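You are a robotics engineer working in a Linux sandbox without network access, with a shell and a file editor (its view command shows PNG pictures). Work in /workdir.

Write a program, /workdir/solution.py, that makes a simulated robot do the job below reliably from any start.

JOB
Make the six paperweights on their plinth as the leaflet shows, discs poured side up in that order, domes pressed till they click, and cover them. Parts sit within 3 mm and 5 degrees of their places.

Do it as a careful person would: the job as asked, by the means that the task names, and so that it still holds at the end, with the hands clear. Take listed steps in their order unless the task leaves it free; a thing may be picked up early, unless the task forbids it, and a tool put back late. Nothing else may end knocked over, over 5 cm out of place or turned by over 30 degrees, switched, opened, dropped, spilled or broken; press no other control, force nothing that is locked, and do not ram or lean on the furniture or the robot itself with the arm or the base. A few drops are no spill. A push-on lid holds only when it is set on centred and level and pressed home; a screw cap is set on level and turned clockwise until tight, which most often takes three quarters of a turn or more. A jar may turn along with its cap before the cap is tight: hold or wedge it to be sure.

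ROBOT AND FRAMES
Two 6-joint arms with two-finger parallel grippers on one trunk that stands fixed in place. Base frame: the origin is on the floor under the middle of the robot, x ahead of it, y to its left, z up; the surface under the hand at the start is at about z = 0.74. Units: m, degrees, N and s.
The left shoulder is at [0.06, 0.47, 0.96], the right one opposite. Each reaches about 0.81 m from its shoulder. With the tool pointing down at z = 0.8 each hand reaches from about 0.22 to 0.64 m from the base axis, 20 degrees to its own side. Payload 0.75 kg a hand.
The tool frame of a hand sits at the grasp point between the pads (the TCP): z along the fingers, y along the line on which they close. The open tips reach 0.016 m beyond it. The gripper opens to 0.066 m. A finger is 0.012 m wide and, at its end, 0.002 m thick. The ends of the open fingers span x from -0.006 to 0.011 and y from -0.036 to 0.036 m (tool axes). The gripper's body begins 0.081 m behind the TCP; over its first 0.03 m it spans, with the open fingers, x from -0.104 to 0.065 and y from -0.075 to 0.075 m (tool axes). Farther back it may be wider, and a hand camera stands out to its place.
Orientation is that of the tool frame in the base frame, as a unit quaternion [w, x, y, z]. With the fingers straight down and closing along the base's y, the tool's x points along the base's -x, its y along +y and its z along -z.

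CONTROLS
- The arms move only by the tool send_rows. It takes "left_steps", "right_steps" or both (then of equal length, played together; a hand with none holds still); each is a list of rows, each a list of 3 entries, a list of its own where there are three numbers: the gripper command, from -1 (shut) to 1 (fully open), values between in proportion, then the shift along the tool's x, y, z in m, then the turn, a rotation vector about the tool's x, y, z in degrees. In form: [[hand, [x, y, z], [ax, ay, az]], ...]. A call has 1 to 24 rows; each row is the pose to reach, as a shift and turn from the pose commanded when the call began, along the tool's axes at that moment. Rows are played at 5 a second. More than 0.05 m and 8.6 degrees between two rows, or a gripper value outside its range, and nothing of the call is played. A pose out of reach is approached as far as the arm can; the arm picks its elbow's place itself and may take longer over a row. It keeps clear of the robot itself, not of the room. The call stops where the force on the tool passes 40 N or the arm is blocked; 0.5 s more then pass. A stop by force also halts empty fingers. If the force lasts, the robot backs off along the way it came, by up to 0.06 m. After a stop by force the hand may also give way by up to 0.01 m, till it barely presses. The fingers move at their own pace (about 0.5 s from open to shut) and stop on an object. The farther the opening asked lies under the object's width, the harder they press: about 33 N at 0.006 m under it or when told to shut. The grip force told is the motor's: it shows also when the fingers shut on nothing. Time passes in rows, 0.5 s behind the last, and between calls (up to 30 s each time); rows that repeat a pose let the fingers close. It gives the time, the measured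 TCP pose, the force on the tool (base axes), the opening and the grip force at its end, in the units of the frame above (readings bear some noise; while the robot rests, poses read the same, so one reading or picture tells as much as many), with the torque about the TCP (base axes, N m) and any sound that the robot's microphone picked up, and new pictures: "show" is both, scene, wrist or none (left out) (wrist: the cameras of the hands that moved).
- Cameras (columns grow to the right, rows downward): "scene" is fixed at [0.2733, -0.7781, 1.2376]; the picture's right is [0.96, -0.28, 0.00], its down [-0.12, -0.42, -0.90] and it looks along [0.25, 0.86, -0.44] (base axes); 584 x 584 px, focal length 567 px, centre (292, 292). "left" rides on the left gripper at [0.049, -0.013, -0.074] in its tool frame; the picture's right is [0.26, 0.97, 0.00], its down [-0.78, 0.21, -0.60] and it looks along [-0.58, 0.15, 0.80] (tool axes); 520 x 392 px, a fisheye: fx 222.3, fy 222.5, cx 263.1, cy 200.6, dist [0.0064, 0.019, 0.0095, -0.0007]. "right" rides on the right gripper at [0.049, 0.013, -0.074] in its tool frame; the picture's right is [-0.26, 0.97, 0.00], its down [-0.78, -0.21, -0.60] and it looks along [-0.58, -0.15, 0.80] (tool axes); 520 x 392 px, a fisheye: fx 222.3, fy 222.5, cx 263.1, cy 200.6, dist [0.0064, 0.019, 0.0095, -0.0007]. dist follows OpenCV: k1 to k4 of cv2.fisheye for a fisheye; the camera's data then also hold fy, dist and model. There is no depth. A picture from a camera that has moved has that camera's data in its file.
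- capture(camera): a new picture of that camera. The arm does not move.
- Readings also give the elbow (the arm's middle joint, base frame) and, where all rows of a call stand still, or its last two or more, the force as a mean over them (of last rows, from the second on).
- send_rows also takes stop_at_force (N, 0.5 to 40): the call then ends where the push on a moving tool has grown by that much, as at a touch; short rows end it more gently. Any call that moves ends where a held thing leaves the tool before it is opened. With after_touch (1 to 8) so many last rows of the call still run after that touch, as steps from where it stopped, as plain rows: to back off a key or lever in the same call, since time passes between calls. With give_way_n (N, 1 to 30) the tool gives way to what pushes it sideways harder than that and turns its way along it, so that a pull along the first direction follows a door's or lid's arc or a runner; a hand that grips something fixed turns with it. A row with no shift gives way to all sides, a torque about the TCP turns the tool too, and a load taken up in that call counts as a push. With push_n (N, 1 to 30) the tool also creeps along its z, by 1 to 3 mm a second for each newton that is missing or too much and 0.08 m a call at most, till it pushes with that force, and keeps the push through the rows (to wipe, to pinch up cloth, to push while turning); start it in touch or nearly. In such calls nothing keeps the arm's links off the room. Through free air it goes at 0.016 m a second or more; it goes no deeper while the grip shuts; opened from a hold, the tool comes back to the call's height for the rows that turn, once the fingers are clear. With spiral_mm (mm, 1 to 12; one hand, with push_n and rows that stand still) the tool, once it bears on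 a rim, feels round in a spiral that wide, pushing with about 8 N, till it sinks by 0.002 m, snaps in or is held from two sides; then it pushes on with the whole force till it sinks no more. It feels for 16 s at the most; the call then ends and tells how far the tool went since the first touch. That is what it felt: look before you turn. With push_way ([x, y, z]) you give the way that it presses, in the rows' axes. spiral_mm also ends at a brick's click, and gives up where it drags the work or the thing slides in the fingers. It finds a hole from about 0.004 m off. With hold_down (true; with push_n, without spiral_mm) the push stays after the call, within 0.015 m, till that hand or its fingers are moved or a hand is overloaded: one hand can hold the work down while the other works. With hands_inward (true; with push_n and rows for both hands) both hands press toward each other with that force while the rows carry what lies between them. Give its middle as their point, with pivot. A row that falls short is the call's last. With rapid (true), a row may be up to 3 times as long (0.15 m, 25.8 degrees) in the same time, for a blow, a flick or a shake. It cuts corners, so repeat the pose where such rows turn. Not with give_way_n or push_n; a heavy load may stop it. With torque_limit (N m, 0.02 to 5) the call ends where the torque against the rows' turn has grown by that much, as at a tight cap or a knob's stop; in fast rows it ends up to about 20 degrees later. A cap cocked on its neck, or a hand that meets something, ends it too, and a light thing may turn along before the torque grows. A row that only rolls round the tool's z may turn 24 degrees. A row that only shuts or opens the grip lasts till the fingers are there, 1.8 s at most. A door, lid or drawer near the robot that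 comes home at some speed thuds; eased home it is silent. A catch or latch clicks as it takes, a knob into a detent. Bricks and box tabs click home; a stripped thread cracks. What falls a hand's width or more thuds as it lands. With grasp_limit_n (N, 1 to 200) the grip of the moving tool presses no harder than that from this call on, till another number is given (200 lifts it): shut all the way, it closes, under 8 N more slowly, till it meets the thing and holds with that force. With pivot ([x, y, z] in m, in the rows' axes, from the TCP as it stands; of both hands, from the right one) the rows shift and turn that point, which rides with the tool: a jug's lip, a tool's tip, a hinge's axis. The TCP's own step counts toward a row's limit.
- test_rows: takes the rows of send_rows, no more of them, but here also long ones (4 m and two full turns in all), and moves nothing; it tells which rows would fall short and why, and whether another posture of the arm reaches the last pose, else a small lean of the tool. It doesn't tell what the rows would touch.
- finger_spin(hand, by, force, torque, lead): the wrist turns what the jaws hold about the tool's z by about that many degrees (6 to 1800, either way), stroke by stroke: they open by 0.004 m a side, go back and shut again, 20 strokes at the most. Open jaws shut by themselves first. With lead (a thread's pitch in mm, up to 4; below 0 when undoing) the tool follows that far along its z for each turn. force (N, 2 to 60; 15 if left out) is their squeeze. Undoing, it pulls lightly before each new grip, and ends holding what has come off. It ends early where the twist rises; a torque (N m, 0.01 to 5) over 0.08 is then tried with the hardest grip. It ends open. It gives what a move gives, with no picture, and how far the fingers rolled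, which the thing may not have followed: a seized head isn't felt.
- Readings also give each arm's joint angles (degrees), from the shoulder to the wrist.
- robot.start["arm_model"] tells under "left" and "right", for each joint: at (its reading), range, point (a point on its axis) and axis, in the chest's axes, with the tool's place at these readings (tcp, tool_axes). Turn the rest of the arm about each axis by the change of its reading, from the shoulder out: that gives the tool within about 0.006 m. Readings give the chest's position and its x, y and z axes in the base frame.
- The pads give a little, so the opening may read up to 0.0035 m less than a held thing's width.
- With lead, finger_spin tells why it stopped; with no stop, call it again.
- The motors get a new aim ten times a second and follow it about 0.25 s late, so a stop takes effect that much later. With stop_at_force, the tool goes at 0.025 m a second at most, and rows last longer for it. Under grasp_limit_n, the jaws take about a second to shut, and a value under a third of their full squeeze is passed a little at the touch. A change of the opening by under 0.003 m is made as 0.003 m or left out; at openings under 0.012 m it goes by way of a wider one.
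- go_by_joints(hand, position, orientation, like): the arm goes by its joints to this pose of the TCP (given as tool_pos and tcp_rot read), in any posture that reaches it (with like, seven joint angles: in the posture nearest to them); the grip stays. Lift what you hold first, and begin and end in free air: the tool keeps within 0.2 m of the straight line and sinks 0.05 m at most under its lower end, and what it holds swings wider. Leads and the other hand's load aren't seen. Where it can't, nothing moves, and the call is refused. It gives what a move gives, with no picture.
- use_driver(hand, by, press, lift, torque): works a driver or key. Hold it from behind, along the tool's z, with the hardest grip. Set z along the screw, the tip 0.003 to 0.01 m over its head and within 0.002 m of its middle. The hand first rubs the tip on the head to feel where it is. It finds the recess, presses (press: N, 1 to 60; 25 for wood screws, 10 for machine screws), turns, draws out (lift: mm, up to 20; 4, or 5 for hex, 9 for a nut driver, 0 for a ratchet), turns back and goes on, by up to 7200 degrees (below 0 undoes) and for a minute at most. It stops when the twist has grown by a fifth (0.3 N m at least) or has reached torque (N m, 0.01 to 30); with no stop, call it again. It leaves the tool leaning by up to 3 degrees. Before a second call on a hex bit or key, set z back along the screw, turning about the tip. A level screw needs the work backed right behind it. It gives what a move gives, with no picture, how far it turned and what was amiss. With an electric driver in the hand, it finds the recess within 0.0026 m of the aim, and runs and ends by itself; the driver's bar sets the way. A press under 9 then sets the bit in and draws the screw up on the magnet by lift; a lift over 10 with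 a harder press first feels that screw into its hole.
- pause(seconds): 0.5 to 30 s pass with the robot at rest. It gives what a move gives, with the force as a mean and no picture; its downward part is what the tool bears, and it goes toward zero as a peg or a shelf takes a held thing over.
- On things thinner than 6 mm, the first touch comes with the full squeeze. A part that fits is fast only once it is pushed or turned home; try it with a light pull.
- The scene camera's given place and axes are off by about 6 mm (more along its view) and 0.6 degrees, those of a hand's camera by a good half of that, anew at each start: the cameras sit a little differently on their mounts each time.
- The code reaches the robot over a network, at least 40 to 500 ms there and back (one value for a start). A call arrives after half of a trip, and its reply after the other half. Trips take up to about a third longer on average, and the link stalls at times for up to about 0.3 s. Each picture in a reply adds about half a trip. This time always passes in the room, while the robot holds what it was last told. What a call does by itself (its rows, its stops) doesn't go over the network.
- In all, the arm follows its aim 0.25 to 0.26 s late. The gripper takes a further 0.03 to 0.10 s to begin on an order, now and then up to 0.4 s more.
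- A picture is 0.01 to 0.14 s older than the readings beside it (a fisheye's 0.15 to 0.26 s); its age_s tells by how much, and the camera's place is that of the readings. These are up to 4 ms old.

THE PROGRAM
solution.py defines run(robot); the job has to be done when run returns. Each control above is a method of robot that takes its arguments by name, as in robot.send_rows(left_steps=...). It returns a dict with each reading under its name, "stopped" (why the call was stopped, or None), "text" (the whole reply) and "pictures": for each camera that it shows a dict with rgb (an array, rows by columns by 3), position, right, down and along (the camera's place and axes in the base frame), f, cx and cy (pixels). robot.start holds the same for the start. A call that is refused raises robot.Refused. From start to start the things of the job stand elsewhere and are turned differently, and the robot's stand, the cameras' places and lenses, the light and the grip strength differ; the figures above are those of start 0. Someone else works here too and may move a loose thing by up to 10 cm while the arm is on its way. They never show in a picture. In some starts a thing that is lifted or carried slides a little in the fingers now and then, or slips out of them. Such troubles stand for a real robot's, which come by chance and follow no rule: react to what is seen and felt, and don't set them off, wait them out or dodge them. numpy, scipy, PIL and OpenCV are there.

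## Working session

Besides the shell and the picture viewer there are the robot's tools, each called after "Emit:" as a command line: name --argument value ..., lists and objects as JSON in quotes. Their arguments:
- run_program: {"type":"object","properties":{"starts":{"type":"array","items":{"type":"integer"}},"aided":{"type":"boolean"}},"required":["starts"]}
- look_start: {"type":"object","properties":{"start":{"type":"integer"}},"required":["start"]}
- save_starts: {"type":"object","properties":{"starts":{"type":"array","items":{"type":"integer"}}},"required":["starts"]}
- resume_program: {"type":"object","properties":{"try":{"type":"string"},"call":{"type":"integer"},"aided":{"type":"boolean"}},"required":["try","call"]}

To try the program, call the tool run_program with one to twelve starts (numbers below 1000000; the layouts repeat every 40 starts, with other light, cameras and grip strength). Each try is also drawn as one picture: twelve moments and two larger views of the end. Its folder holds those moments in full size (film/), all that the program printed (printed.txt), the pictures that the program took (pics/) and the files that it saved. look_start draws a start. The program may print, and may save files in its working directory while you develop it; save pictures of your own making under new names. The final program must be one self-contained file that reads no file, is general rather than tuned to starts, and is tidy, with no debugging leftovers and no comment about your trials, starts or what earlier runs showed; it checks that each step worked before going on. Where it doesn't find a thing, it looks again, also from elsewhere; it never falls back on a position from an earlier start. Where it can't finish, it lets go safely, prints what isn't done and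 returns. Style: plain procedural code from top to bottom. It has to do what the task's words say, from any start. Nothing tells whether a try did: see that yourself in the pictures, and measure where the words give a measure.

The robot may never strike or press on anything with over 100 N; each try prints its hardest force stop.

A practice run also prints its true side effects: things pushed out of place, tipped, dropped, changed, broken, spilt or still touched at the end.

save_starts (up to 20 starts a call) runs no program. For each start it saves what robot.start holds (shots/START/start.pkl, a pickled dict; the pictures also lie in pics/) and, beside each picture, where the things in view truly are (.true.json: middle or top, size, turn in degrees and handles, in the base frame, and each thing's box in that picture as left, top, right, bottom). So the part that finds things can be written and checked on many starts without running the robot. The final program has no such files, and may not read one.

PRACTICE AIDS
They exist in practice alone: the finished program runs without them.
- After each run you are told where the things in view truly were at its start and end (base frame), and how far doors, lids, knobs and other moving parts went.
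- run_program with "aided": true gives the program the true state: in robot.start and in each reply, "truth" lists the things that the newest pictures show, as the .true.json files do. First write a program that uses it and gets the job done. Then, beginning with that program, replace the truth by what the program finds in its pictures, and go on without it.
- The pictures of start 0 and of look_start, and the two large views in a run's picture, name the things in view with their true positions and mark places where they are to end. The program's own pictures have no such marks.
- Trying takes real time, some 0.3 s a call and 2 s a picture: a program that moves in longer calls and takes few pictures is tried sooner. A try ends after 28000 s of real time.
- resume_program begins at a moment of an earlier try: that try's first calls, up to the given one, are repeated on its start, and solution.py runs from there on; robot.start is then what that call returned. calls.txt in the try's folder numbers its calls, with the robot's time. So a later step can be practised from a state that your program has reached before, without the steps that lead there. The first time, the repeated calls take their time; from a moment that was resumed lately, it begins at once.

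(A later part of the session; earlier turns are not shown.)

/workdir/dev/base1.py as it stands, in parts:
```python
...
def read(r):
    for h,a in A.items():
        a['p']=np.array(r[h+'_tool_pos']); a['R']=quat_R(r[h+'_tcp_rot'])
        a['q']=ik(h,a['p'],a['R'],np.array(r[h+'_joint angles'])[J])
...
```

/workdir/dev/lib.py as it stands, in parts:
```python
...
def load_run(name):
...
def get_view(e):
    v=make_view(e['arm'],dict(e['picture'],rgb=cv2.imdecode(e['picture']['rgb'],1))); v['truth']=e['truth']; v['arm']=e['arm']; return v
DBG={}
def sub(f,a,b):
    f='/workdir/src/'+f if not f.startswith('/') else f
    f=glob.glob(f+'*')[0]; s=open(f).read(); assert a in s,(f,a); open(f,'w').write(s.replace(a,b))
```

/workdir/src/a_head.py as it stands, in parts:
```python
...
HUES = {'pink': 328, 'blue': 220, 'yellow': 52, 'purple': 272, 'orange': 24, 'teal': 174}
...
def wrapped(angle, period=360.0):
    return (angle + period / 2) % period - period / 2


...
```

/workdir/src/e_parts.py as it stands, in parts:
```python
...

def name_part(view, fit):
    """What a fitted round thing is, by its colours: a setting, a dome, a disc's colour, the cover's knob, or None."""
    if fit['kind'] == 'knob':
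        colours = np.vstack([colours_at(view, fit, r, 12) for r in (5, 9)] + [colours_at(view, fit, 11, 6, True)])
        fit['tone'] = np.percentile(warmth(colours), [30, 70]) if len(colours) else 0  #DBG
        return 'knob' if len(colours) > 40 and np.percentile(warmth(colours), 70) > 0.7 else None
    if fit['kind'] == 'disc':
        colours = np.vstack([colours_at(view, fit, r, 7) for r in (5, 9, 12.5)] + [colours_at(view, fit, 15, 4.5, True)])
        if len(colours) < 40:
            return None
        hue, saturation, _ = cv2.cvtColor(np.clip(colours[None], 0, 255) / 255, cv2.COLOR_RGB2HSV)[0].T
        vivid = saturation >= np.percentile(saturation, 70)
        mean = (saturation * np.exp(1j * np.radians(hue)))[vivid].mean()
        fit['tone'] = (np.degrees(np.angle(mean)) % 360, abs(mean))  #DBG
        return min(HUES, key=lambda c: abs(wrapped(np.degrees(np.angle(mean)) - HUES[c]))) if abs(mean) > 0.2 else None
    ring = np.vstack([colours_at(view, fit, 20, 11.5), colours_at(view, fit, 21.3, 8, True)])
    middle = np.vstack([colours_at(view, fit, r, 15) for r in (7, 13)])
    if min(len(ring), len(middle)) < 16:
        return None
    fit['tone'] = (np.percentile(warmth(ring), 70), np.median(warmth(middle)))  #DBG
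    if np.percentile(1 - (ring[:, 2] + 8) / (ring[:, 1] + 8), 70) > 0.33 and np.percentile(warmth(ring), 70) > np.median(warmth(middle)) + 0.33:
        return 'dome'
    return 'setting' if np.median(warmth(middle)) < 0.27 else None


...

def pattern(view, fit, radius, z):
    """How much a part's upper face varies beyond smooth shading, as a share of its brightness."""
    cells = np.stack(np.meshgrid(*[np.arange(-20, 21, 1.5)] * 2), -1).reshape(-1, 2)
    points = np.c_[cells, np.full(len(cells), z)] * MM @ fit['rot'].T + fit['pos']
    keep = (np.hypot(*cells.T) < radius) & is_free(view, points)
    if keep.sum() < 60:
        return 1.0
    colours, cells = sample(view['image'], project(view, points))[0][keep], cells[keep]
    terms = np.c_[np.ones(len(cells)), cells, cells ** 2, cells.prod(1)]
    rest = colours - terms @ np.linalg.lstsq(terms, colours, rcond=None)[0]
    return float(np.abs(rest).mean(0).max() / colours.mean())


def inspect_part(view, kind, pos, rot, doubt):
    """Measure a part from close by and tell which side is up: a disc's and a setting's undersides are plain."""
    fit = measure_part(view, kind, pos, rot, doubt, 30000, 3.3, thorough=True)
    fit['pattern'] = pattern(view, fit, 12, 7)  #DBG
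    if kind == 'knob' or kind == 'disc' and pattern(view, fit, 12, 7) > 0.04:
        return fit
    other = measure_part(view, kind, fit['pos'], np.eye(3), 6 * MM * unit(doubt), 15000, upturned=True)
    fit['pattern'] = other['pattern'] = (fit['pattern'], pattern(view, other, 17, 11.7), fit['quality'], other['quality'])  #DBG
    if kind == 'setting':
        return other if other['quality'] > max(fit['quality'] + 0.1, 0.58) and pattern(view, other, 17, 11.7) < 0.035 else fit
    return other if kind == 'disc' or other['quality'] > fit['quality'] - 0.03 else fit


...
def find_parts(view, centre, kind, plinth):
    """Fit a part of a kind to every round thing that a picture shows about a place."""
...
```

```bash
cd /workdir
cat > dev/an_knob.py <<'EOF'
exec(open('/workdir/dev/lib.py').read())
import re
ims=[]
for d in sorted(glob.glob('/workdir/runs/03[39]_*')):
    name=os.path.basename(d); V,K=load_run(name+'' if name[-2:].isdigit() else name+'')
    ns=[int(re.search(r' v(\d+)',l).group(1)) for l in open(d+'/log.txt') if 'survey yellow' in l]
    for n in ns[:1]:
        v=get_view(V[n]); arm=V[n]['arm']
        for f in find_parts(v,np.array([0.53,-0.25]),'disc',arm['plinth']):
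            if f['name'] in('yellow','orange') and f['quality']>0.42:
                print(name,n,f['name'],(f['pos']*1000).round(),'q %.2f'%f['quality'],'tone',np.round(f['tone'],2),'pat %.3f'%pattern(v,f,12,7), '%.3f'%pattern(v,f,10,7))
EOF
python3 dev/an_knob.py
```

```text
033_start14 56 yellow [ 484. -204.  755.] q 0.82 tone [54.58  0.64] pat 0.108 0.101
033_start14 56 yellow [ 659. -174.  747.] q 0.66 tone [40.36  0.77] pat 0.031 0.014
033_start14 56 orange [ 489. -266.  756.] q 0.73 tone [26.73  0.73] pat 0.159 0.153
033_start14 56 orange [ 478. -147.  751.] q 0.45 tone [35.5   0.49] pat 0.048 0.043
033_start14 56 orange [ 560. -379.  754.] q 0.49 tone [34.49  0.4 ] pat 0.074 0.047
033_start16 56 yellow [ 552. -261.  754.] q 0.79 tone [51.03  0.55] pat 0.072 0.065
033_start16 56 orange [ 551. -323.  752.] q 0.70 tone [25.68  0.66] pat 0.116 0.107
033_start16 56 orange [ 612. -443.  752.] q 0.51 tone [36.34  0.33] pat 0.064 0.040
033_start16 56 yellow [ 642. -345.  754.] q 0.57 tone [39.29  0.25] pat 0.017 0.013
033_start17 55 yellow [ 500. -246.  756.] q 0.82 tone [51.95  0.72] pat 0.124 0.114
033_start17 55 orange [ 501. -308.  754.] q 0.76 tone [26.27  0.73] pat 0.157 0.153
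033_start17 55 orange [ 664. -242.  752.] q 0.46 tone [35.62  0.88] pat 0.135 0.117
033_start17 55 orange [ 573. -428.  754.] q 0.45 tone [36.27  0.4 ] pat 0.061 0.035
033_start17 55 orange [728. -71. 754.] q 0.48 tone [35.44  0.29] pat 0.060 0.033
033_start17 55 yellow [ 709. -427.  752.] q 0.44 tone [42.79  0.32] pat 0.116 0.057
033_start18 63 yellow [ 552. -297.  754.] q 0.80 tone [50.04  0.56] pat 0.076 0.069
033_start18 63 orange [ 553. -360.  752.] q 0.69 tone [24.15  0.58] pat 0.089 0.081
033_start19 64 yellow [ 552. -206.  753.] q 0.73 tone [50.69  0.44] pat 0.050 0.044
033_start19 64 orange [ 548. -269.  754.] q 0.64 tone [28.75  0.51] pat 0.085 0.080
033_start19 64 yellow [ 693. -424.  753.] q 0.57 tone [41.46  0.28] pat 0.137 0.093
033_start19 64 orange [ 552. -147.  756.] q 0.48 tone [37.31  0.5 ] pat 0.036 0.035
033_start19 64 orange [ 620. -385.  750.] q 0.48 tone [36.37  0.4 ] pat 0.072 0.036
033_start19 64 orange [ 728. -206.  749.] q 0.45 tone [36.    0.87] pat 0.088 0.066
033_start19 64 yellow [ 621. -132.  753.] q 0.44 tone [40.05  0.4 ] pat 0.024 0.022
033_start4 67 orange [ 475. -165.  752.] q 0.53 tone [35.19  0.54] pat 0.150 0.121
033_start46 59 yellow [ 491. -236.  758.] q 0.82 tone [58.04  0.62] pat 0.114 0.107
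033_start46 59 yellow [ 667. -221.  749.] q 0.71 tone [42.73  0.73] pat 0.018 0.007
033_start46 59 orange [ 495. -299.  753.] q 0.74 tone [28.68  0.64] pat 0.147 0.144
033_start46 59 orange [ 489. -173.  745.] q 0.47 tone [37.45  0.45] pat 0.042 0.038
033_start46 59 yellow [ 568. -416.  755.] q 0.46 tone [39.09  0.31] pat 0.067 0.035
033_start47 112 yellow [ 500. -261.  755.] q 0.84 tone [51.87  0.74] pat 0.134 0.125
033_start47 112 orange [ 498. -324.  753.] q 0.77 tone [25.25  0.71] pat 0.149 0.146
033_start47 112 yellow [ 680. -267.  748.] q 0.74 tone [39.11  0.78] pat 0.033 0.010
033_start47 112 orange [727. -72. 753.] q 0.43 tone [32.43  0.23] pat 0.028 0.028
033_start47 112 orange [430. -55. 752.] q 0.60 tone [29.27  0.34] pat 0.196 0.176
039_start44 62 yellow [ 544. -279.  753.] q 0.79 tone [51.44  0.51] pat 0.073 0.071
039_start44 62 orange [ 539. -341.  753.] q 0.72 tone [27.3   0.57] pat 0.097 0.092
039_start44 62 orange [400. -91. 749.] q 0.42 tone [30.27  0.37] pat 0.190 0.178
039_start44 62 yellow [ 639. -369.  754.] q 0.43 tone [38.54  0.31] pat 0.042 0.031
039_start48 75 yellow [ 564. -291.  753.] q 0.83 tone [52.11  0.65] pat 0.107 0.099
039_start48 75 orange [ 565. -354.  753.] q 0.74 tone [24.7  0.6] pat 0.099 0.095
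039_start49 57 yellow [ 504. -215.  753.] q 0.83 tone [57.46  0.67] pat 0.132 0.121
039_start49 57 orange [ 503. -277.  752.] q 0.76 tone [28.44  0.72] pat 0.183 0.178
039_start49 57 yellow [ 686. -206.  746.] q 0.76 tone [45.21  0.7 ] pat 0.025 0.009
039_start49 57 yellow [ 507. -154.  751.] q 0.43 tone [40.96  0.38] pat 0.046 0.041
039_start49 57 yellow [ 572. -384.  757.] q 0.45 tone [44.59  0.22] pat 0.080 0.032
039_start50 55 yellow [ 678. -264.  751.] q 0.71 tone [44.49  0.7 ] pat 0.018 0.008
039_start50 55 yellow [ 498. -260.  757.] q 0.71 tone [58.43  0.42] pat 0.075 0.069
039_start50 55 orange [ 494. -312.  748.] q 0.51 tone [32.    0.43] pat 0.101 0.105
039_start50 55 yellow [ 578. -367.  753.] q 0.47 tone [47.3   0.21] pat 0.064 0.054
039_start50 55 yellow [ 572. -421.  753.] q 0.49 tone [38.3  0.3] pat 0.051 0.022
039_start51 61 yellow [ 484. -289.  758.] q 0.83 tone [54.66  0.77] pat 0.152 0.144
039_start51 61 orange [ 481. -352.  757.] q 0.73 tone [26.75  0.62] pat 0.117 0.112
039_start51 61 orange [ 646. -306.  752.] q 0.48 tone [37.15  0.86] pat 0.071 0.062
039_start51 61 yellow [ 578. -388.  755.] q 0.48 tone [44.72  0.2 ] pat 0.088 0.076
039_start51 61 orange [428. -67. 754.] q 0.53 tone [37.59  0.21] pat 0.148 0.146
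039_start52 62 yellow [ 551. -214.  753.] q 0.77 tone [49.41  0.36] pat 0.050 0.046
039_start52 62 orange [ 557. -276.  752.] q 0.72 tone [27.3  0.5] pat 0.099 0.096
039_start52 62 yellow [ 725. -272.  748.] q 0.66 tone [40.11  0.74] pat 0.039 0.022
039_start52 62 orange [ 700. -271.  751.] q 0.48 tone [36.3   0.85] pat 0.116 0.083
039_start52 62 orange [456. -90. 752.] q 0.49 tone [18.58  0.75] pat 0.046 0.039
039_start53 61 yellow [ 604. -236.  755.] q 0.76 tone [49.05  0.52] pat 0.072 0.065
039_start53 61 orange [ 605. -298.  754.] q 0.74 tone [24.32  0.64] pat 0.106 0.099
039_start53 61 orange [410. -80. 750.] q 0.49 tone [30.99  0.25] pat 0.183 0.150
039_start53 61 orange [ 665. -419.  753.] q 0.49 tone [34.41  0.28] pat 0.051 0.032
039_start54 62 yellow [ 484. -210.  754.] q 0.82 tone [56.78  0.66] pat 0.128 0.122
039_start54 62 yellow [ 659. -178.  746.] q 0.75 tone [45.93  0.71] pat 0.025 0.008
039_start54 62 orange [ 491. -272.  754.] q 0.75 tone [27.28  0.67] pat 0.166 0.163
039_start54 62 yellow [ 475. -154.  752.] q 0.49 tone [41.48  0.38] pat 0.039 0.036
039_start54 62 yellow [ 560. -379.  756.] q 0.46 tone [43.55  0.28] pat 0.084 0.049
039_start55 64 yellow [ 538. -238.  755.] q 0.79 tone [52.01  0.4 ] pat 0.056 0.050
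039_start55 64 orange [ 539. -300.  755.] q 0.70 tone [26.45  0.55] pat 0.103 0.099
039_start55 64 orange [ 712. -233.  750.] q 0.43 tone [35.8   0.86] pat 0.104 0.071
039_start55 64 orange [ 608. -423.  752.] q 0.54 tone [34.84  0.3 ] pat 0.046 0.025
039_start55 64 yellow [ 601. -150.  754.] q 0.44 tone [38.9   0.33] pat 0.032 0.028
039_start56 63 yellow [ 551. -260.  754.] q 0.78 tone [64.22  0.35] pat 0.055 0.050
039_start56 63 orange [ 550. -323.  751.] q 0.69 tone [27.56  0.54] pat 0.105 0.099
039_start56 63 yellow [ 614. -175.  756.] q 0.42 tone [51.57  0.24] pat 0.027 0.020
039_start57 54 yellow [ 499. -246.  754.] q 0.74 tone [59.11  0.59] pat 0.095 0.086
039_start57 54 yellow [ 679. -244.  747.] q 0.61 tone [44.24  0.74] pat 0.035 0.020
039_start57 54 orange [ 499. -308.  755.] q 0.66 tone [32.11  0.61] pat 0.128 0.120
039_start57 54 yellow [ 568. -429.  752.] q 0.47 tone [45.   0.3] pat 0.056 0.031
039_start58 60 yellow [ 552. -297.  753.] q 0.78 tone [51.39  0.46] pat 0.064 0.057
039_start58 60 orange [ 552. -360.  751.] q 0.75 tone [25.95  0.43] pat 0.058 0.050
039_start58 60 orange [ 409. -110.  755.] q 0.50 tone [28.61  0.31] pat 0.152 0.136
039_start58 60 yellow [ 616. -210.  755.] q 0.46 tone [38.09  0.32] pat 0.038 0.027
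```

```bash
cd /workdir; cat > /tmp/e5.py <<'EOF'
exec(open('/workdir/dev/lib.py').read())
sub('e_parts',"""        fit['tone'] = (np.degrees(np.angle(mean)) % 360, abs(mean))  #DBG
        return min(HUES, key=lambda c: abs(wrapped(np.degrees(np.angle(mean)) - HUES[c]))) if abs(mean) > 0.2 else None
""","""        hue = np.degrees(np.angle(mean))
        fit['tone'] = (hue % 360, abs(mean))  #DBG
        brass = 36 < hue < 48 and pattern(view, fit, 10, 7) < 0.03
        return None if brass or abs(mean) < 0.2 else min(HUES, key=lambda colour: abs(wrapped(hue - HUES[colour])))
""")
s=open('/workdir/src/e_parts.py').read()
a=s.index('def pattern'); b=s.index('def inspect_part'); f=s[a:b]; s=s[:a]+s[b:]
s=s.replace('def name_part',f+'def name_part')
open('/workdir/src/e_parts.py','w').write(s)
EOF
python3 /tmp/e5.py; python3 dev/build.py; cat dev/sum.sh
```

```text
1730 lines
#!/bin/bash
# sum.sh run : setbacks and oddities
for d in /workdir/runs/$1*; do echo "== $d"; grep "SETBACK\|SLIP\|placed False\|DRIFT\|nudge\|closer\|REPLY [^N]" $d/log.txt | sed 's/(the readings are.*pose//; s/-\?[0-9.]*e-[01][0-9]/0/g' | cut -c1-${W:-170}; done
```

Emit:
run_program --starts '[59,80,81,82,83,85,92,94]'

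```text
start 59: the program ran to its end; ended at 1102 s after 435 calls; force stops 0; side effects: none; picture: runs/050_start59/film.png
truly, at the start (base frame, m): slate plinth middle [0.566, 0.071, 0.752], turned -101.0 degrees; metal setting middle [0.503, 0.324, 0.758], turned -90.0 degrees; teal poured disc middle [0.487, -0.26, 0.759], turned -94.0 degrees; metal setting middle [0.458, 0.245, 0.756], turned 156.0 degrees; orange poured disc middle [0.544, -0.265, 0.759], turned -94.0 degrees; metal setting middle [0.575, 0.324, 0.758], turned -90.0 degrees; purple poured disc middle [0.496, -0.137, 0.759], turned -94.0 degrees; metal setting middle [0.575, 0.252, 0.758], turned -90.0 degrees; yellow poured disc middle [0.549, -0.203, 0.759], turned -94.0 degrees; metal setting middle [0.647, 0.324, 0.758], turned -90.0 degrees; blue poured disc middle [0.554, -0.141, 0.759], turned -94.0 degrees; metal setting middle [0.647, 0.252, 0.758], turned -90.0 degrees; pink poured disc middle [0.491, -0.199, 0.759], turned -94.0 degrees; clear cover middle [0.674, -0.212, 0.784], turned -94.0 degrees; glass dome middle [0.503, 0.468, 0.76], turned -90.0 degrees; glass dome middle [0.476, 0.389, 0.76], turned -69.0 degrees
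truly, at the end (base frame, m): slate plinth middle [0.314, 0.009, 0.752], turned -95.0 degrees; metal setting middle [0.282, 0.013, 0.77], turned -139.0 degrees; teal poured disc middle [0.354, 0.072, 0.775], turned -59.0 degrees; metal setting middle [0.276, -0.054, 0.77], turned 100.0 degrees; orange poured disc middle [0.348, 0.007, 0.775], turned -60.0 degrees; metal setting middle [0.342, -0.059, 0.77], turned -139.0 degrees; purple poured disc middle [0.343, -0.059, 0.775], turned -77.0 degrees; metal setting middle [0.288, 0.077, 0.77], turned -126.0 degrees; yellow poured disc middle [0.289, 0.076, 0.775], turned -54.0 degrees; metal setting middle [0.348, 0.006, 0.77], turned -136.0 degrees; blue poured disc middle [0.282, 0.013, 0.775], turned -64.0 degrees; metal setting middle [0.354, 0.071, 0.77], turned -123.0 degrees; pink poured disc middle [0.276, -0.055, 0.775], turned -65.0 degrees; clear cover middle [0.315, 0.009, 0.791], turned -95.0 degrees; glass dome middle [0.282, 0.013, 0.784], turned -156.0 degrees; glass dome middle [0.276, -0.054, 0.784], turned -125.0 degrees

start 80: the program ran to its end; ended at 526 s after 248 calls; force stops 0; side effects: none; picture: runs/050_start80/film.png
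truly, at the start (base frame, m): slate plinth middle [0.523, 0.032, 0.752], turned 6.0 degrees; metal setting middle [0.453, 0.274, 0.758], turned -90.0 degrees; teal poured disc middle [0.443, -0.295, 0.759], turned -88.0 degrees; metal setting middle [0.418, 0.2, 0.758], turned -96.0 degrees; orange poured disc middle [0.501, -0.293, 0.759], turned -88.0 degrees; metal setting middle [0.525, 0.274, 0.758], turned -90.0 degrees; purple poured disc middle [0.439, -0.171, 0.759], turned -88.0 degrees; metal setting middle [0.525, 0.202, 0.758], turned -90.0 degrees; yellow poured disc middle [0.499, -0.231, 0.759], turned -88.0 degrees; metal setting middle [0.597, 0.274, 0.758], turned -90.0 degrees; blue poured disc middle [0.496, -0.169, 0.759], turned -88.0 degrees; metal setting middle [0.597, 0.202, 0.758], turned -90.0 degrees; pink poured disc middle [0.441, -0.233, 0.759], turned -88.0 degrees; clear cover middle [0.624, -0.227, 0.784], turned -88.0 degrees; glass dome middle [0.416, 0.413, 0.76], turned 28.0 degrees; glass dome middle [0.453, 0.346, 0.76], turned -90.0 degrees
truly, at the end (base frame, m): slate plinth middle [0.352, 0.024, 0.752], turned 7.0 degrees; metal setting middle [0.281, 0.049, 0.77], turned -128.0 degrees; teal poured disc middle [0.443, -0.295, 0.759], turned -88.0 degrees; metal setting middle [0.346, 0.058, 0.77], turned -111.0 degrees; orange poured disc middle [0.501, -0.293, 0.759], turned -88.0 degrees; metal setting middle [0.412, 0.066, 0.77], turned -120.0 degrees; purple poured disc middle [0.439, -0.171, 0.759], turned -88.0 degrees; metal setting middle [0.289, -0.016, 0.77], turned -125.0 degrees; yellow poured disc middle [0.499, -0.231, 0.759], turned -88.0 degrees; metal setting middle [0.355, -0.008, 0.77], turned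 -129.0 degrees; blue poured disc middle [0.496, -0.169, 0.759], turned -88.0 degrees; metal setting middle [0.42, 0.001, 0.77], turned -116.0 degrees; pink poured disc middle [0.441, -0.233, 0.759], turned -88.0 degrees; clear cover middle [0.624, -0.227, 0.784], turned -88.0 degrees; glass dome middle [0.416, 0.413, 0.76], turned 28.0 degrees; glass dome middle [0.453, 0.346, 0.76], turned -90.0 degrees
Stopped: the disc of the pink paperweight could not be placed. Not done: pink disc, blue disc, yellow disc, purple disc, orange disc, teal disc, pink dome, blue dome, yellow dome, purple dome, orange dome, teal dome, cover.

start 81: the program ran to its end; ended at 961 s after 394 calls; force stops 0; side effects: none; picture: runs/050_start81/film.png
truly, at the start (base frame, m): slate plinth middle [0.546, -0.033, 0.752], turned -76.0 degrees; metal setting middle [0.503, 0.224, 0.758], turned -90.0 degrees; teal poured disc middle [0.49, -0.357, 0.759], turned -90.0 degrees; metal setting middle [0.503, 0.152, 0.758], turned -90.0 degrees; orange poured disc middle [0.548, -0.357, 0.759], turned -90.0 degrees; metal setting middle [0.575, 0.224, 0.758], turned -90.0 degrees; purple poured disc middle [0.49, -0.233, 0.759], turned -90.0 degrees; metal setting middle [0.575, 0.152, 0.758], turned -90.0 degrees; yellow poured disc middle [0.548, -0.295, 0.759], turned -90.0 degrees; metal setting middle [0.647, 0.224, 0.758], turned -90.0 degrees; blue poured disc middle [0.548, -0.233, 0.759], turned -90.0 degrees; metal setting middle [0.676, 0.156, 0.758], turned -114.0 degrees; pink poured disc middle [0.49, -0.295, 0.759], turned -90.0 degrees; clear cover middle [0.673, -0.295, 0.784], turned -90.0 degrees; glass dome middle [0.48, 0.386, 0.76],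 turned -172.0 degrees; glass dome middle [0.503, 0.296, 0.76], turned -90.0 degrees
truly, at the end (base frame, m): slate plinth middle [0.298, -0.002, 0.752], turned -86.0 degrees; metal setting middle [0.27, -0.07, 0.77], turned -138.0 degrees; teal poured disc middle [0.325, 0.065, 0.775], turned -39.0 degrees; metal setting middle [0.266, -0.006, 0.77], turned -120.0 degrees; orange poured disc middle [0.329, -0.001, 0.775], turned -28.0 degrees; metal setting middle [0.261, 0.061, 0.77], turned -127.0 degrees; purple poured disc middle [0.336, -0.066, 0.775], turned -5.0 degrees; metal setting middle [0.337, -0.067, 0.77], turned -120.0 degrees; yellow poured disc middle [0.261, 0.06, 0.775], turned -40.0 degrees; metal setting middle [0.33, -0.001, 0.77], turned -126.0 degrees; blue poured disc middle [0.266, -0.006, 0.775], turned -20.0 degrees; metal setting middle [0.326, 0.065, 0.77], turned -145.0 degrees; pink poured disc middle [0.27, -0.07, 0.775], turned -52.0 degrees; clear cover middle [0.298, -0.002, 0.791], turned -86.0 degrees; glass dome middle [0.27, -0.07, 0.784], turned 132.0 degrees; glass dome middle [0.266, -0.006, 0.784], turned -136.0 degrees

start 82: the program ran to its end; ended at 1127 s after 477 calls; force stops 0; side effects: none; picture: runs/050_start82/film.png
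truly, at the start (base frame, m): slate plinth middle [0.533, 0.017, 0.752], turned -162.0 degrees; metal setting middle [0.553, 0.274, 0.758], turned -90.0 degrees; teal poured disc middle [0.54, -0.307, 0.759], turned -90.0 degrees; metal setting middle [0.553, 0.202, 0.758], turned -90.0 degrees; orange poured disc middle [0.598, -0.307, 0.759], turned -90.0 degrees; metal setting middle [0.625, 0.274, 0.758], turned -90.0 degrees; purple poured disc middle [0.54, -0.183, 0.759], turned -90.0 degrees; metal setting middle [0.634, 0.192, 0.758], turned 149.0 degrees; yellow poured disc middle [0.598, -0.245, 0.759], turned -90.0 degrees; metal setting middle [0.697, 0.274, 0.758], turned -90.0 degrees; blue poured disc middle [0.598, -0.183, 0.759], turned -90.0 degrees; metal setting middle [0.725, 0.194, 0.758], turned 44.0 degrees; pink poured disc middle [0.54, -0.245, 0.759], turned -90.0 degrees; clear cover middle [0.723, -0.245, 0.784], turned -90.0 degrees; glass dome middle [0.521, 0.418, 0.76], turned -135.0 degrees; glass dome middle [0.508, 0.343, 0.758], turned 126.0 degrees
truly, at the end (base frame, m): slate plinth middle [0.334, 0.006, 0.752], turned -156.0 degrees; metal setting middle [0.26, 0.009, 0.77], turned -136.0 degrees; teal poured disc middle [0.408, 0.005, 0.775], turned -55.0 degrees; metal setting middle [0.322, 0.036, 0.77], turned -120.0 degrees; orange poured disc middle [0.348, -0.025, 0.775], turned -64.0 degrees; metal setting middle [0.382, 0.062, 0.77], turned -121.0 degrees; purple poured disc middle [0.288, -0.05, 0.775], turned -59.0 degrees; metal setting middle [0.288, -0.05, 0.77], turned 108.0 degrees; yellow poured disc middle [0.382, 0.062, 0.776], turned -22.0 degrees; metal setting middle [0.348, -0.025, 0.77],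 turned -134.0 degrees; blue poured disc middle [0.322, 0.036, 0.775], turned -23.0 degrees; metal setting middle [0.408, 0.004, 0.77], turned 15.0 degrees; pink poured disc middle [0.26, 0.008, 0.775], turned -48.0 degrees; clear cover middle [0.335, 0.008, 0.791], turned 24.0 degrees; glass dome middle [0.322, 0.036, 0.784], turned -164.0 degrees; glass dome middle [0.26, 0.009, 0.784], turned 61.0 degrees

start 83: the program ran to its end; ended at 967 s after 426 calls; force stops 0; side effects: none; picture: runs/050_start83/film.png
truly, at the start (base frame, m): slate plinth middle [0.592, -0.038, 0.752], turned -76.0 degrees; metal setting middle [0.517, 0.219, 0.758], turned 16.0 degrees; teal poured disc middle [0.54, -0.357, 0.759], turned -90.0 degrees; metal setting middle [0.553, 0.152, 0.758], turned -90.0 degrees; orange poured disc middle [0.598, -0.357, 0.759], turned -90.0 degrees; metal setting middle [0.604, 0.218, 0.758], turned 24.0 degrees; purple poured disc middle [0.54, -0.233, 0.759], turned -90.0 degrees; metal setting middle [0.625, 0.152, 0.758], turned -90.0 degrees; yellow poured disc middle [0.598, -0.295, 0.759], turned -90.0 degrees; metal setting middle [0.697, 0.224, 0.758], turned -90.0 degrees; blue poured disc middle [0.598, -0.233, 0.759], turned -90.0 degrees; metal setting middle [0.697, 0.152, 0.758], turned -90.0 degrees; pink poured disc middle [0.54, -0.295, 0.759], turned -90.0 degrees; clear cover middle [0.723, -0.295, 0.784], turned -90.0 degrees; glass dome middle [0.52, 0.394, 0.758], turned -5.0 degrees; glass dome middle [0.519, 0.306, 0.76], turned -139.0 degrees
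truly, at the end (base frame, m): slate plinth middle [0.292, -0.007, 0.752], turned -88.0 degrees; metal setting middle [0.263, -0.076, 0.77], turned -26.0 degrees; teal poured disc middle [0.323, 0.058, 0.775], turned -40.0 degrees; metal setting middle [0.259, -0.01, 0.77], turned -123.0 degrees; orange poured disc middle [0.326, -0.008, 0.775], turned -21.0 degrees; metal setting middle [0.258, 0.056, 0.77], turned -15.0 degrees; purple poured disc middle [0.329, -0.073, 0.775], turned -61.0 degrees; metal setting middle [0.329, -0.073, 0.77], turned -124.0 degrees; yellow poured disc middle [0.257, 0.056, 0.775], turned -38.0 degrees; metal setting middle [0.325, -0.007, 0.77], turned -126.0 degrees; blue poured disc middle [0.259, -0.009, 0.775], turned -31.0 degrees; metal setting middle [0.323, 0.058, 0.77], turned -122.0 degrees; clear cover middle [0.293, -0.007, 0.791], turned -87.0 degrees; glass dome middle [0.263, -0.076, 0.784], turned -40.0 degrees; glass dome middle [0.259, -0.01, 0.784], turned 172.0 degrees; glass dome middle [0.258, 0.056, 0.784], turned -144.0 degrees

start 85: the program ran to its end; ended at 841 s after 377 calls; force stops 0; side effects: none; picture: runs/050_start85/film.png
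truly, at the start (base frame, m): slate plinth middle [0.45, -0.015, 0.752], turned 7.0 degrees; metal setting middle [0.426, 0.266, 0.758], turned -25.0 degrees; teal poured disc middle [0.44, -0.307, 0.759], turned -90.0 degrees; metal setting middle [0.407, 0.195, 0.756], turned -1.0 degrees; orange poured disc middle [0.498, -0.307, 0.759], turned -90.0 degrees; metal setting middle [0.525, 0.274, 0.758], turned -90.0 degrees; purple poured disc middle [0.44, -0.183, 0.759], turned -90.0 degrees; metal setting middle [0.525, 0.202, 0.758], turned -90.0 degrees; yellow poured disc middle [0.498, -0.245, 0.759], turned -90.0 degrees; metal setting middle [0.592, 0.256, 0.758], turned -111.0 degrees; blue poured disc middle [0.498, -0.183, 0.759], turned -90.0 degrees; metal setting middle [0.622, 0.174, 0.758], turned 145.0 degrees; pink poured disc middle [0.44, -0.245, 0.759], turned -90.0 degrees; clear cover middle [0.623, -0.245, 0.784], turned -90.0 degrees; glass dome middle [0.417, 0.423, 0.76], turned -101.0 degrees; glass dome middle [0.453, 0.346, 0.76], turned -90.0 degrees
truly, at the end (base frame, m): slate plinth middle [0.333, -0.014, 0.752], turned 10.0 degrees; metal setting middle [0.262, 0.007, 0.77], turned -63.0 degrees; teal poured disc middle [0.406, -0.036, 0.775], turned -64.0 degrees; metal setting middle [0.327, 0.017, 0.77], turned -73.0 degrees; orange poured disc middle [0.339, -0.048, 0.775], turned -25.0 degrees; metal setting middle [0.394, 0.029, 0.77], turned -121.0 degrees; purple poured disc middle [0.274, -0.058, 0.775], turned -67.0 degrees; metal setting middle [0.274, -0.059, 0.77], turned -129.0 degrees; yellow poured disc middle [0.393, 0.028, 0.775], turned -61.0 degrees; metal setting middle [0.34, -0.048, 0.77], turned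 -153.0 degrees; blue poured disc middle [0.327, 0.016, 0.775], turned -57.0 degrees; metal setting middle [0.406, -0.037, 0.77], turned 111.0 degrees; pink poured disc middle [0.262, 0.006, 0.775], turned -58.0 degrees; clear cover middle [0.334, -0.014, 0.791], turned 10.0 degrees; glass dome middle [0.262, 0.007, 0.784], turned -163.0 degrees; glass dome middle [0.327, 0.017, 0.784], turned -135.0 degrees

start 92: the program ran to its end; ended at 891 s after 391 calls; force stops 0; side effects: none; picture: runs/050_start92/film.png
truly, at the start (base frame, m): slate plinth middle [0.485, 0.099, 0.752], turned 177.0 degrees; metal setting middle [0.472, 0.318, 0.758], turned -164.0 degrees; teal poured disc middle [0.505, -0.279, 0.759], turned -85.0 degrees; metal setting middle [0.503, 0.252, 0.758], turned -90.0 degrees; orange poured disc middle [0.563, -0.274, 0.759], turned -85.0 degrees; metal setting middle [0.575, 0.324, 0.758], turned -90.0 degrees; purple poured disc middle [0.494, -0.155, 0.759], turned -85.0 degrees; metal setting middle [0.575, 0.252, 0.758], turned -90.0 degrees; yellow poured disc middle [0.557, -0.212, 0.759], turned -85.0 degrees; metal setting middle [0.647, 0.324, 0.758], turned -90.0 degrees; blue poured disc middle [0.552, -0.15, 0.759], turned -85.0 degrees; metal setting middle [0.671, 0.209, 0.756], turned 108.0 degrees; pink poured disc middle [0.5, -0.217, 0.759], turned -85.0 degrees; clear cover middle [0.666, -0.267, 0.784], turned 90.0 degrees; glass dome middle [0.503, 0.468, 0.76], turned -90.0 degrees; glass dome middle [0.503, 0.396, 0.76], turned -90.0 degrees
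truly, at the end (base frame, m): slate plinth middle [0.332, -0.001, 0.752], turned 178.0 degrees; metal setting middle [0.398, -0.037, 0.77], turned 159.0 degrees; teal poured disc middle [0.268, 0.034, 0.775], turned -52.0 degrees; metal setting middle [0.33, -0.035, 0.77], turned -123.0 degrees; orange poured disc middle [0.333, 0.031, 0.775], turned -44.0 degrees; metal setting middle [0.266, -0.033, 0.77], turned -143.0 degrees; purple poured disc middle [0.401, 0.029, 0.775], turned -23.0 degrees; metal setting middle [0.401, 0.029, 0.77], turned -126.0 degrees; yellow poured disc middle [0.266, -0.033, 0.775], turned -48.0 degrees; metal setting middle [0.267, 0.034, 0.77], turned -138.0 degrees; blue poured disc middle [0.33, -0.036, 0.775], turned -56.0 degrees; metal setting middle [0.334, 0.031, 0.77], turned 100.0 degrees; pink poured disc middle [0.398, -0.036, 0.775], turned -60.0 degrees; clear cover middle [0.334, -0.001, 0.791], turned 178.0 degrees; glass dome middle [0.398, -0.037, 0.784], turned -146.0 degrees; glass dome middle [0.33, -0.035, 0.784], turned -139.0 degrees

start 94: the program ran to its end; ended at 896 s after 379 calls; force stops 0; side effects: none; picture: runs/050_start94/film.png
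truly, at the start (base frame, m): slate plinth middle [0.452, 0.066, 0.752], turned -34.0 degrees; metal setting middle [0.453, 0.324, 0.758], turned -90.0 degrees; teal poured disc middle [0.435, -0.252, 0.759], turned -90.0 degrees; metal setting middle [0.453, 0.252, 0.758], turned -90.0 degrees; orange poured disc middle [0.493, -0.251, 0.759], turned -90.0 degrees; metal setting middle [0.525, 0.324, 0.758], turned -90.0 degrees; purple poured disc middle [0.434, -0.128, 0.759], turned -90.0 degrees; metal setting middle [0.525, 0.252, 0.758], turned -90.0 degrees; yellow poured disc middle [0.492, -0.189, 0.759], turned -90.0 degrees; metal setting middle [0.597, 0.324, 0.758], turned -90.0 degrees; blue poured disc middle [0.492, -0.127, 0.759], turned -90.0 degrees; metal setting middle [0.6, 0.229, 0.758], turned 97.0 degrees; pink poured disc middle [0.434, -0.19, 0.759], turned -90.0 degrees; clear cover middle [0.617, -0.189, 0.784], turned -90.0 degrees; glass dome middle [0.453, 0.468, 0.76], turned -90.0 degrees; glass dome middle [0.41, 0.396, 0.759], turned 111.0 degrees
truly, at the end (base frame, m): slate plinth middle [0.347, 0.014, 0.752], turned -35.0 degrees; metal setting middle [0.383, -0.052, 0.77], turned -129.0 degrees; teal poured disc middle [0.313, 0.078, 0.775], turned -39.0 degrees; metal setting middle [0.329, -0.013, 0.77], turned -121.0 degrees; orange poured disc middle [0.367, 0.041, 0.775], turned -46.0 degrees; metal setting middle [0.275, 0.023, 0.77], turned -136.0 degrees; purple poured disc middle [0.422, 0.004, 0.775], turned 18.0 degrees; metal setting middle [0.422, 0.004, 0.77], turned -118.0 degrees; yellow poured disc middle [0.274, 0.023, 0.775], turned -46.0 degrees; metal setting middle [0.366, 0.04, 0.77], turned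 -130.0 degrees; blue poured disc middle [0.329, -0.014, 0.775], turned -59.0 degrees; metal setting middle [0.313, 0.078, 0.77], turned 67.0 degrees; pink poured disc middle [0.383, -0.053, 0.775], turned -66.0 degrees; clear cover middle [0.348, 0.014, 0.791], turned -35.0 degrees; glass dome middle [0.329, -0.013, 0.784], turned -151.0 degrees; glass dome middle [0.383, -0.052, 0.784], turned 70.0 degrees
```

```bash
cd /workdir; W=130 bash dev/sum.sh 050 | grep -v "^c[0-9]* v[0-9]* closer" | awk 'BEGIN{n=0} /^==/{n=0} {n++; if(n<12)print}'; grep -v miss runs/050_start80/log.txt | sed -n '/===== disc pink/,$p' | cut -c1-250 | head -40
```

```text
== /workdir/runs/050_start59
c192 v72 placed False disc purple purple (0.589 44 [-0.80 0.16 -0.28] 0) (0.733 44 [0.21 -1.45 4.23] 5.5)
c348 v112 SETBACK the fingers do not get down beside the dome
c381 v125 SETBACK the cover is not where it was seen
c389 v133 SETBACK the cover is not where it was seen
c396 v140 SETBACK the cover is not where it was seen
== /workdir/runs/050_start80
c49 v16 REPLY stopped in row 5 (left hand): the held thing left the tool; the commanded pose is now the measured one (stopped in r
c49 v16 SLIP [441.0 247.4 837.9]
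c149 v52 SETBACK the disc was not gripped
c156 v54 SETBACK the disc was not gripped
c163 v56 SETBACK the disc was not gripped
c171 v58 SETBACK the disc was not gripped
c178 v60 SETBACK the disc was not gripped
c185 v62 SETBACK the disc was not gripped
c192 v64 SETBACK the disc was not gripped
c199 v66 SETBACK the disc was not gripped
== /workdir/runs/050_start81
c138 v48 SETBACK the setting needs another grip
== /workdir/runs/050_start82
c126 v47 SETBACK the setting needs another grip
c261 v96 REPLY stopped in row 8 (left hand): the held thing left the tool; the commanded pose is now the measured one (stopped in 
c261 v96 SLIP [467.8 332.9 834.0]
== /workdir/runs/050_start83
c17 v4 REPLY stopped in row 3 (right hand): the held thing left the tool; the commanded pose is now the measured one (stopped in r
c31 v6 REPLY stopped in row 5 (right hand): the held thing left the tool; the commanded pose is now the measured one (stopped in r
c149 v51 SETBACK the setting needs another grip
c346 v112 SETBACK the dome is not where it was seen
== /workdir/runs/050_start85
c110 v42 SETBACK the setting needs another grip
== /workdir/runs/050_start92
c97 v36 SETBACK the setting needs another grip
c187 v68 SETBACK the disc needs another grip
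== /workdir/runs/050_start94
c211 v77 SETBACK the dome needs another grip
c141 v49 ===== disc pink
c142 v50 survey pink ((yellow [503.1 -238.6 757.9] 0.767) (teal [439.0 -294.4 753.8] 0.787) (blue [511.3 -175.2 753.3] 0.809) (purple [452.7 -168.3 752.3] 0.741) (pink [680.6 -119.4 750.7] 0.608) (pink [445.4 -232.4 758.3] 0.732) (orange [674.9 -247.
c143 v51 hover pink  0.759 50 [-2.95 -6.82 -0.38] [442.5 -239.2 757.9] tilt 1.5 (1.53e-15 -0) 0.0857
c144 v52 hover pink  0.744 50 [1.54 -0.66 -0.51] [444.0 -239.9 757.4] tilt 0.0923 (1.25e-15 -0) 0.0896
c147 v52 shut [0.91 0.18 0.84] 0 plan [1.89 -0.22 19.5]
c149 v52 SETBACK the disc was not gripped
c149 v52 ===== disc pink
c150 v53 survey pink ((teal [440.9 -300.9 752.7] 0.809) (blue [512.2 -181.9 755.0] 0.817) (purple [454.3 -175.3 753.7] 0.743) (yellow [503.7 -244.9 759.2] 0.722) (pink [445.9 -238.7 759.3] 0.664) (orange [498.6 -306.9 755.7] 0.675) (orange [411.3 -43
c151 v54 hover pink  0.708 50 [-2.22 -0.43 -1.05] [443.7 -239.1 758.3] tilt 0.426 (6.95e-15 -0) 0.103
c154 v54 shut [0.99 0.87 0.40] 0 plan [1.89 -0.88 19.9]
c156 v54 SETBACK the disc was not gripped
c156 v54 ===== disc pink
c157 v55 survey pink ((yellow [505.0 -244.3 755.2] 0.782) (blue [513.2 -180.6 752.4] 0.805) (teal [440.8 -300.7 753.1] 0.798) (purple [454.3 -174.9 753.3] 0.724) (pink [446.0 -238.4 758.9] 0.669) (orange [499.0 -306.7 754.9] 0.703) (pink [675.1 -128.
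c158 v56 hover pink  0.729 50 [-2.10 -0.43 -1.75] [443.9 -238.8 757.1] tilt 0.584 (1.04e-15 -0) 0.109
c161 v56 shut [1.67 0.55 2.08] 0 plan [1.13 -0.58 18.2]
c163 v56 SETBACK the disc was not gripped
c163 v56 ===== disc pink
c164 v57 survey pink ((blue [514.0 -179.9 751.4] 0.806) (teal [441.2 -300.2 753.0] 0.793) (yellow [505.5 -243.8 755.0] 0.747) (purple [453.8 -175.4 756.9] 0.745) (pink [446.1 -238.1 759.6] 0.677) (orange [499.2 -306.2 755.0] 0.682) (orange [407.1 -40
c165 v58 hover pink  0.692 50 [-2.46 -1.33 -2.05] [443.6 -239.4 757.5] tilt 0.549 (-6.45e-15 -0) 0.094
c169 v58 shut [-0.03 -0.38 -0.54] 0 plan [2.98 0.39 20.8]
c171 v58 SETBACK the disc was not gripped
c171 v58 ===== disc pink
c172 v59 survey pink ((blue [512.8 -180.9 753.6] 0.83) (teal [441.1 -300.4 752.2] 0.793) (yellow [504.6 -244.2 756.9] 0.76) (purple [454.4 -174.5 753.7] 0.728) (pink [446.0 -238.0 759.6] 0.691) (orange [499.3 -306.6 753.8] 0.656) (pink [681.7 -123.7 
c173 v60 hover pink  0.716 50 [-2.30 -1.06 -1.95] [443.7 -239.1 757.6] tilt 0.814 (4.98e-16 -0) 0.0984
c176 v60 shut [1.93 0.31 2.37] 0 plan [0.93 -0.32 18.0]
c178 v60 SETBACK the disc was not gripped
c178 v60 ===== disc pink
c179 v61 survey pink ((teal [440.6 -300.4 752.7] 0.8) (blue [513.0 -180.3 752.3] 0.82) (yellow [503.8 -244.2 758.3] 0.771) (purple [454.3 -174.1 752.3] 0.737) (pink [446.0 -237.9 757.9] 0.688) (orange [498.3 -306.3 755.7] 0.681) (pink [680.8 -123.7 7
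c180 v62 hover pink  0.722 50 [-2.69 -1.44 0.22] [443.3 -239.3 758.1] tilt 0.323 (-1.35e-16 -0) 0.0964
c183 v62 shut [0.31 -0.18 1.77] 0 plan [2.67 0.15 18.5]
c185 v62 SETBACK the disc was not gripped
c185 v62 ===== disc pink
c186 v63 survey pink ((blue [513.2 -180.3 752.4] 0.831) (teal [440.5 -300.2 754.2] 0.791) (yellow [504.6 -244.1 756.6] 0.754) (purple [454.1 -174.5 753.7] 0.735) (pink [446.0 -238.1 758.2] 0.698) (orange [498.5 -306.2 756.0] 0.684) (orange [406.4 -40
c187 v64 hover pink  0.721 50 [-2.26 -1.18 -0.67] [443.7 -239.3 757.5] tilt 0.361 (-8.26e-16 -0) 0.104
c190 v64 shut [3.42 -0.73 2.50] 0 plan [-0.77 0.71 17.8]
c192 v64 SETBACK the disc was not gripped
c192 v64 ===== disc pink
c193 v65 survey pink ((teal [440.5 -300.5 753.1] 0.804) (blue [511.7 -181.4 754.8] 0.823) (yellow [503.7 -244.2 758.1] 0.746) (purple [453.8 -174.7 753.7] 0.725) (pink [445.6 -238.2 759.8] 0.699) (orange [497.7 -306.2 756.6] 0.679) (pink [681.5 -123.
c194 v66 hover pink  0.724 50 [-2.14 -0.92 -1.93] [443.5 -239.1 757.9] tilt 0.353 (4.66e-16 -0) 0.0962
c197 v66 shut [1.31 0.43 0.80] 0 plan [1.56 -0.43 19.5]
```

```bash
cd /workdir; grep -h "eye\|joints right" runs/050_start80/log.txt | cut -c1-200; for d in runs/050* runs/039*; do echo $d $(grep -h "eye right" $d/log.txt | cut -d' ' -f5-) "|" $(grep -h "eye left" $d/log.txt | cut -d' ' -f5-); done; cat > /tmp/t4.py <<'EOF'
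import re,glob,numpy as np
for d in sorted(glob.glob('/workdir/runs/050*')+glob.glob('/workdir/runs/039*')+glob.glob('/workdir/runs/03[23]*')):
    kind=None; z=[];h=[];pl=[];ng=0; first=False
    for l in open(d+'/log.txt'):
        if '=====' in l: kind=l.split()[3]
        if kind=='disc':
            if ' hover ' in l:
                m=re.findall(r'\[([^\]]*)\]',l); z.append(float(m[1].split()[2]))
            if ' shut ' in l: pl.append(float(re.findall(r'\[([^\]]*)\]',l)[1].split()[2])); first=True
            if ' held ' in l and first: h.append(float(re.findall(r'\[([^\]]*)\]',l)[0].split()[2])); first=False
            ng+='not gripped' in l
    if z: print(d[-12:],'z %.1f'%np.median(z),'plan %.1f'%np.median(pl),'held',np.round(h,1),ng)
EOF
python3 /tmp/t4.py
```

```text
c4 v0 eye left 0.798 [-2.27 -0.48 7.88]
c38 v10 eye right 0.404 [3.98 2.09 0.67]
c38 v10 joints right [0.89 -0.23 -1.45 -2.52 -0.27] [360.1 17.0 -175.2] rms [0.17]
c39 v11 joints right [1.77 -1.79 -2.79 -1.75 1.76] [371.5 15.2 -177.3] rms [1.20 1.85]
c40 v12 joints right [0.74 -0.12 -1.09 -2.32 -0.32] [357.7 16.9 -175.3] rms [0.70 3.67 0.86]
c41 v13 joints right [0.67 0.03 -1.25 -2.65 4.95] [357.7 19.9 -180.5] rms [1.14 4.08 0.54 2.83]
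runs/050_start59 0.774 [-4.99 -7.76 1.46] | 0.803 [1.87 -0.64 0.64]
runs/050_start80 0.404 [3.98 2.09 0.67] | 0.798 [-2.27 -0.48 7.88]
runs/050_start81 0.802 [0.52 0.28 -1.50] | 0.768 [1.41 -4.42 3.55]
runs/050_start82 0.759 [1.24 -3.71 5.86] | 0.772 [-3.71 -0.56 -1.52]
runs/050_start83 0.744 [0.99 -0.90 -3.87] | 0.734 [6.37 -4.93 -2.27]
runs/050_start85 0.808 [3.62 1.07 -0.16] | 0.77 [1.79 -1.39 0.53]
runs/050_start92 0.8 [-2.92 4.11 5.48] | 0.78 [2.39 -2.16 -1.81]
runs/050_start94 0.747 [-2.37 -5.09 3.57] | 0.787 [6.05 -2.92 -5.28]
runs/039_start44 0.797 [-2.07 -1.76 -1.42] | 0.811 [0.20 1.12 0.18]
runs/039_start48 0.767 [-0.62 0.98 0.66] | 0.738 [3.49 -2.94 -5.93]
runs/039_start49 0.74 [2.93 -0.91 -4.13] | 0.791 [0.82 -2.22 -1.11]
runs/039_start50 0.744 [3.84 -0.06 -6.74] | 0.794 [1.12 -1.82 -0.65]
runs/039_start51 0.802 [0.54 -0.69 5.24] | 0.809 [-5.23 -1.16 3.00]
runs/039_start52 0.752 [-1.64 -2.56 0.23] | 0.785 [1.72 -1.25 -1.65]
runs/039_start53 0.741 [5.69 1.90 -1.23] | 0.751 [1.80 2.16 -0.27]
runs/039_start54 0.772 [0.57 -0.14 -1.77] | 0.756 [3.68 2.44 -1.98]
runs/039_start55 0.74 [-2.30 -4.36 0.07] | 0.794 [5.94 2.45 -0.69]
runs/039_start56 0.724 [-2.65 3.47 -1.65] | 0.771 [2.62 0.93 -10.3]
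runs/039_start57 0.715 [0.93 0.89 -3.06] | 0.781 [-2.55 0.46 5.29]
runs/039_start58 0.749 [4.45 -1.28 -2.35] | 0.773 [0.80 0.71 -3.02]
s/032_start0 z 755.4 plan 19.9 held [20.7 19.8 20.7 20.2 20.3 19.  19.9] 0
s/032_start1 z 754.6 plan 20.0 held [19.9 21.  20.7 20.5 20.1 18.4] 0
/032_start11 z 757.9 plan 19.7 held [19.1 20.1 21.8 20.6 19.7 19.5] 0
/032_start13 z 754.2 plan 19.9 held [20.3 21.8 19.5 20.5 17.9 22.  18.1 20.7] 0
s/032_start2 z 755.0 plan 20.4 held [20.7 20.2 18.3 21.5 20.7 19. ] 0
s/032_start3 z 755.8 plan 19.9 held [20.8 19.3 19.5 19.6 20.1 18.3] 0
/033_start14 z 754.5 plan 19.5 held [20.2 18.5 19.9 18.6 19.7 19.1] 0
/033_start16 z 754.5 plan 20.0 held [20.2 20.5 21.8 18.5 18.6 20.2] 0
/033_start17 z 755.6 plan 20.2 held [20.1 21.1 19.4 20.  19.4 19.5 20.2] 0
/033_start18 z 771.8 plan 20.0 held [21.7 20.2 20.  18.8 20.6] 9
/033_start19 z 756.0 plan 19.8 held [19.3 20.6 19.9 21.3 20.2 20.9 19.1] 0
s/033_start4 z 755.9 plan 20.4 held [20.3 19.4 20.5 19.6 19.5 18.9] 0
/033_start46 z 755.4 plan 20.2 held [20.4 20.2 20.8 19.6 20.9 19. ] 0
/033_start47 z 759.8 plan 21.6 held [20.4 20.3 20.1 19.5 21.7 21.4 21.7 23.  21.8 21.5 21.7 23.3] 1
/039_start44 z 756.2 plan 20.2 held [21.8 20.8 20.1 20.  19.5 21. ] 0
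/039_start48 z 756.4 plan 20.1 held [21.  20.3 19.2 20.6 18.8 20.7] 0
/039_start49 z 754.4 plan 20.2 held [20.4 20.2 20.4 21.6 20.  19.9 19.5] 0
/039_start50 z 758.1 plan 20.1 held [21.7 19.1 20.9 20.5 19.7 20.8] 0
/039_start51 z 757.6 plan 19.6 held [19.7 19.6 19.9 18.9 19.6 19.4] 0
/039_start52 z 753.5 plan 19.9 held [19.9 19.7 16.5 18.3 20.7 19.3] 0
/039_start53 z 755.0 plan 20.1 held [20.9 21.4 20.2 18.1 19.9 19.9] 0
/039_start54 z 750.5 plan 20.3 held [19.7 19.1 19.9 19.5 19.  20.1] 3
/039_start55 z 756.7 plan 20.2 held [21.  20.8 20.9 18.7 19.9 18.5] 0
/039_start56 z 754.8 plan 20.5 held [20.7 20.3 20.7 20.5 19.3 21. ] 0
/039_start57 z 755.4 plan 20.0 held [19.4 21.  21.7 18.7 19.3 19.9] 0
/039_start58 z 754.1 plan 19.4 held [19.6 18.9 20.5 19.  18.8 20.3] 0
/050_start59 z 755.6 plan 20.4 held [20.5 20.7 19.7 20.5 19.9 19.8] 0
/050_start80 z 757.9 plan 19.1 held [] 14
/050_start81 z 754.9 plan 19.8 held [20.8 21.  21.  19.7 19.9 21.3] 0
/050_start82 z 755.2 plan 19.8 held [20.  18.4 22.  21.4 19.8 19.2] 0
/050_start83 z 756.2 plan 19.6 held [21.  21.4 20.8 18.2 19.3 19.1] 0
/050_start85 z 756.3 plan 19.9 held [20.  19.8 20.3 19.3 19.7 19. ] 0
/050_start92 z 754.0 plan 20.4 held [19.1 21.4 23.  22.  18.1 19.8] 0
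/050_start94 z 754.7 plan 20.0 held [19.9 19.7 20.7 20.5 19.  19.8] 0
```

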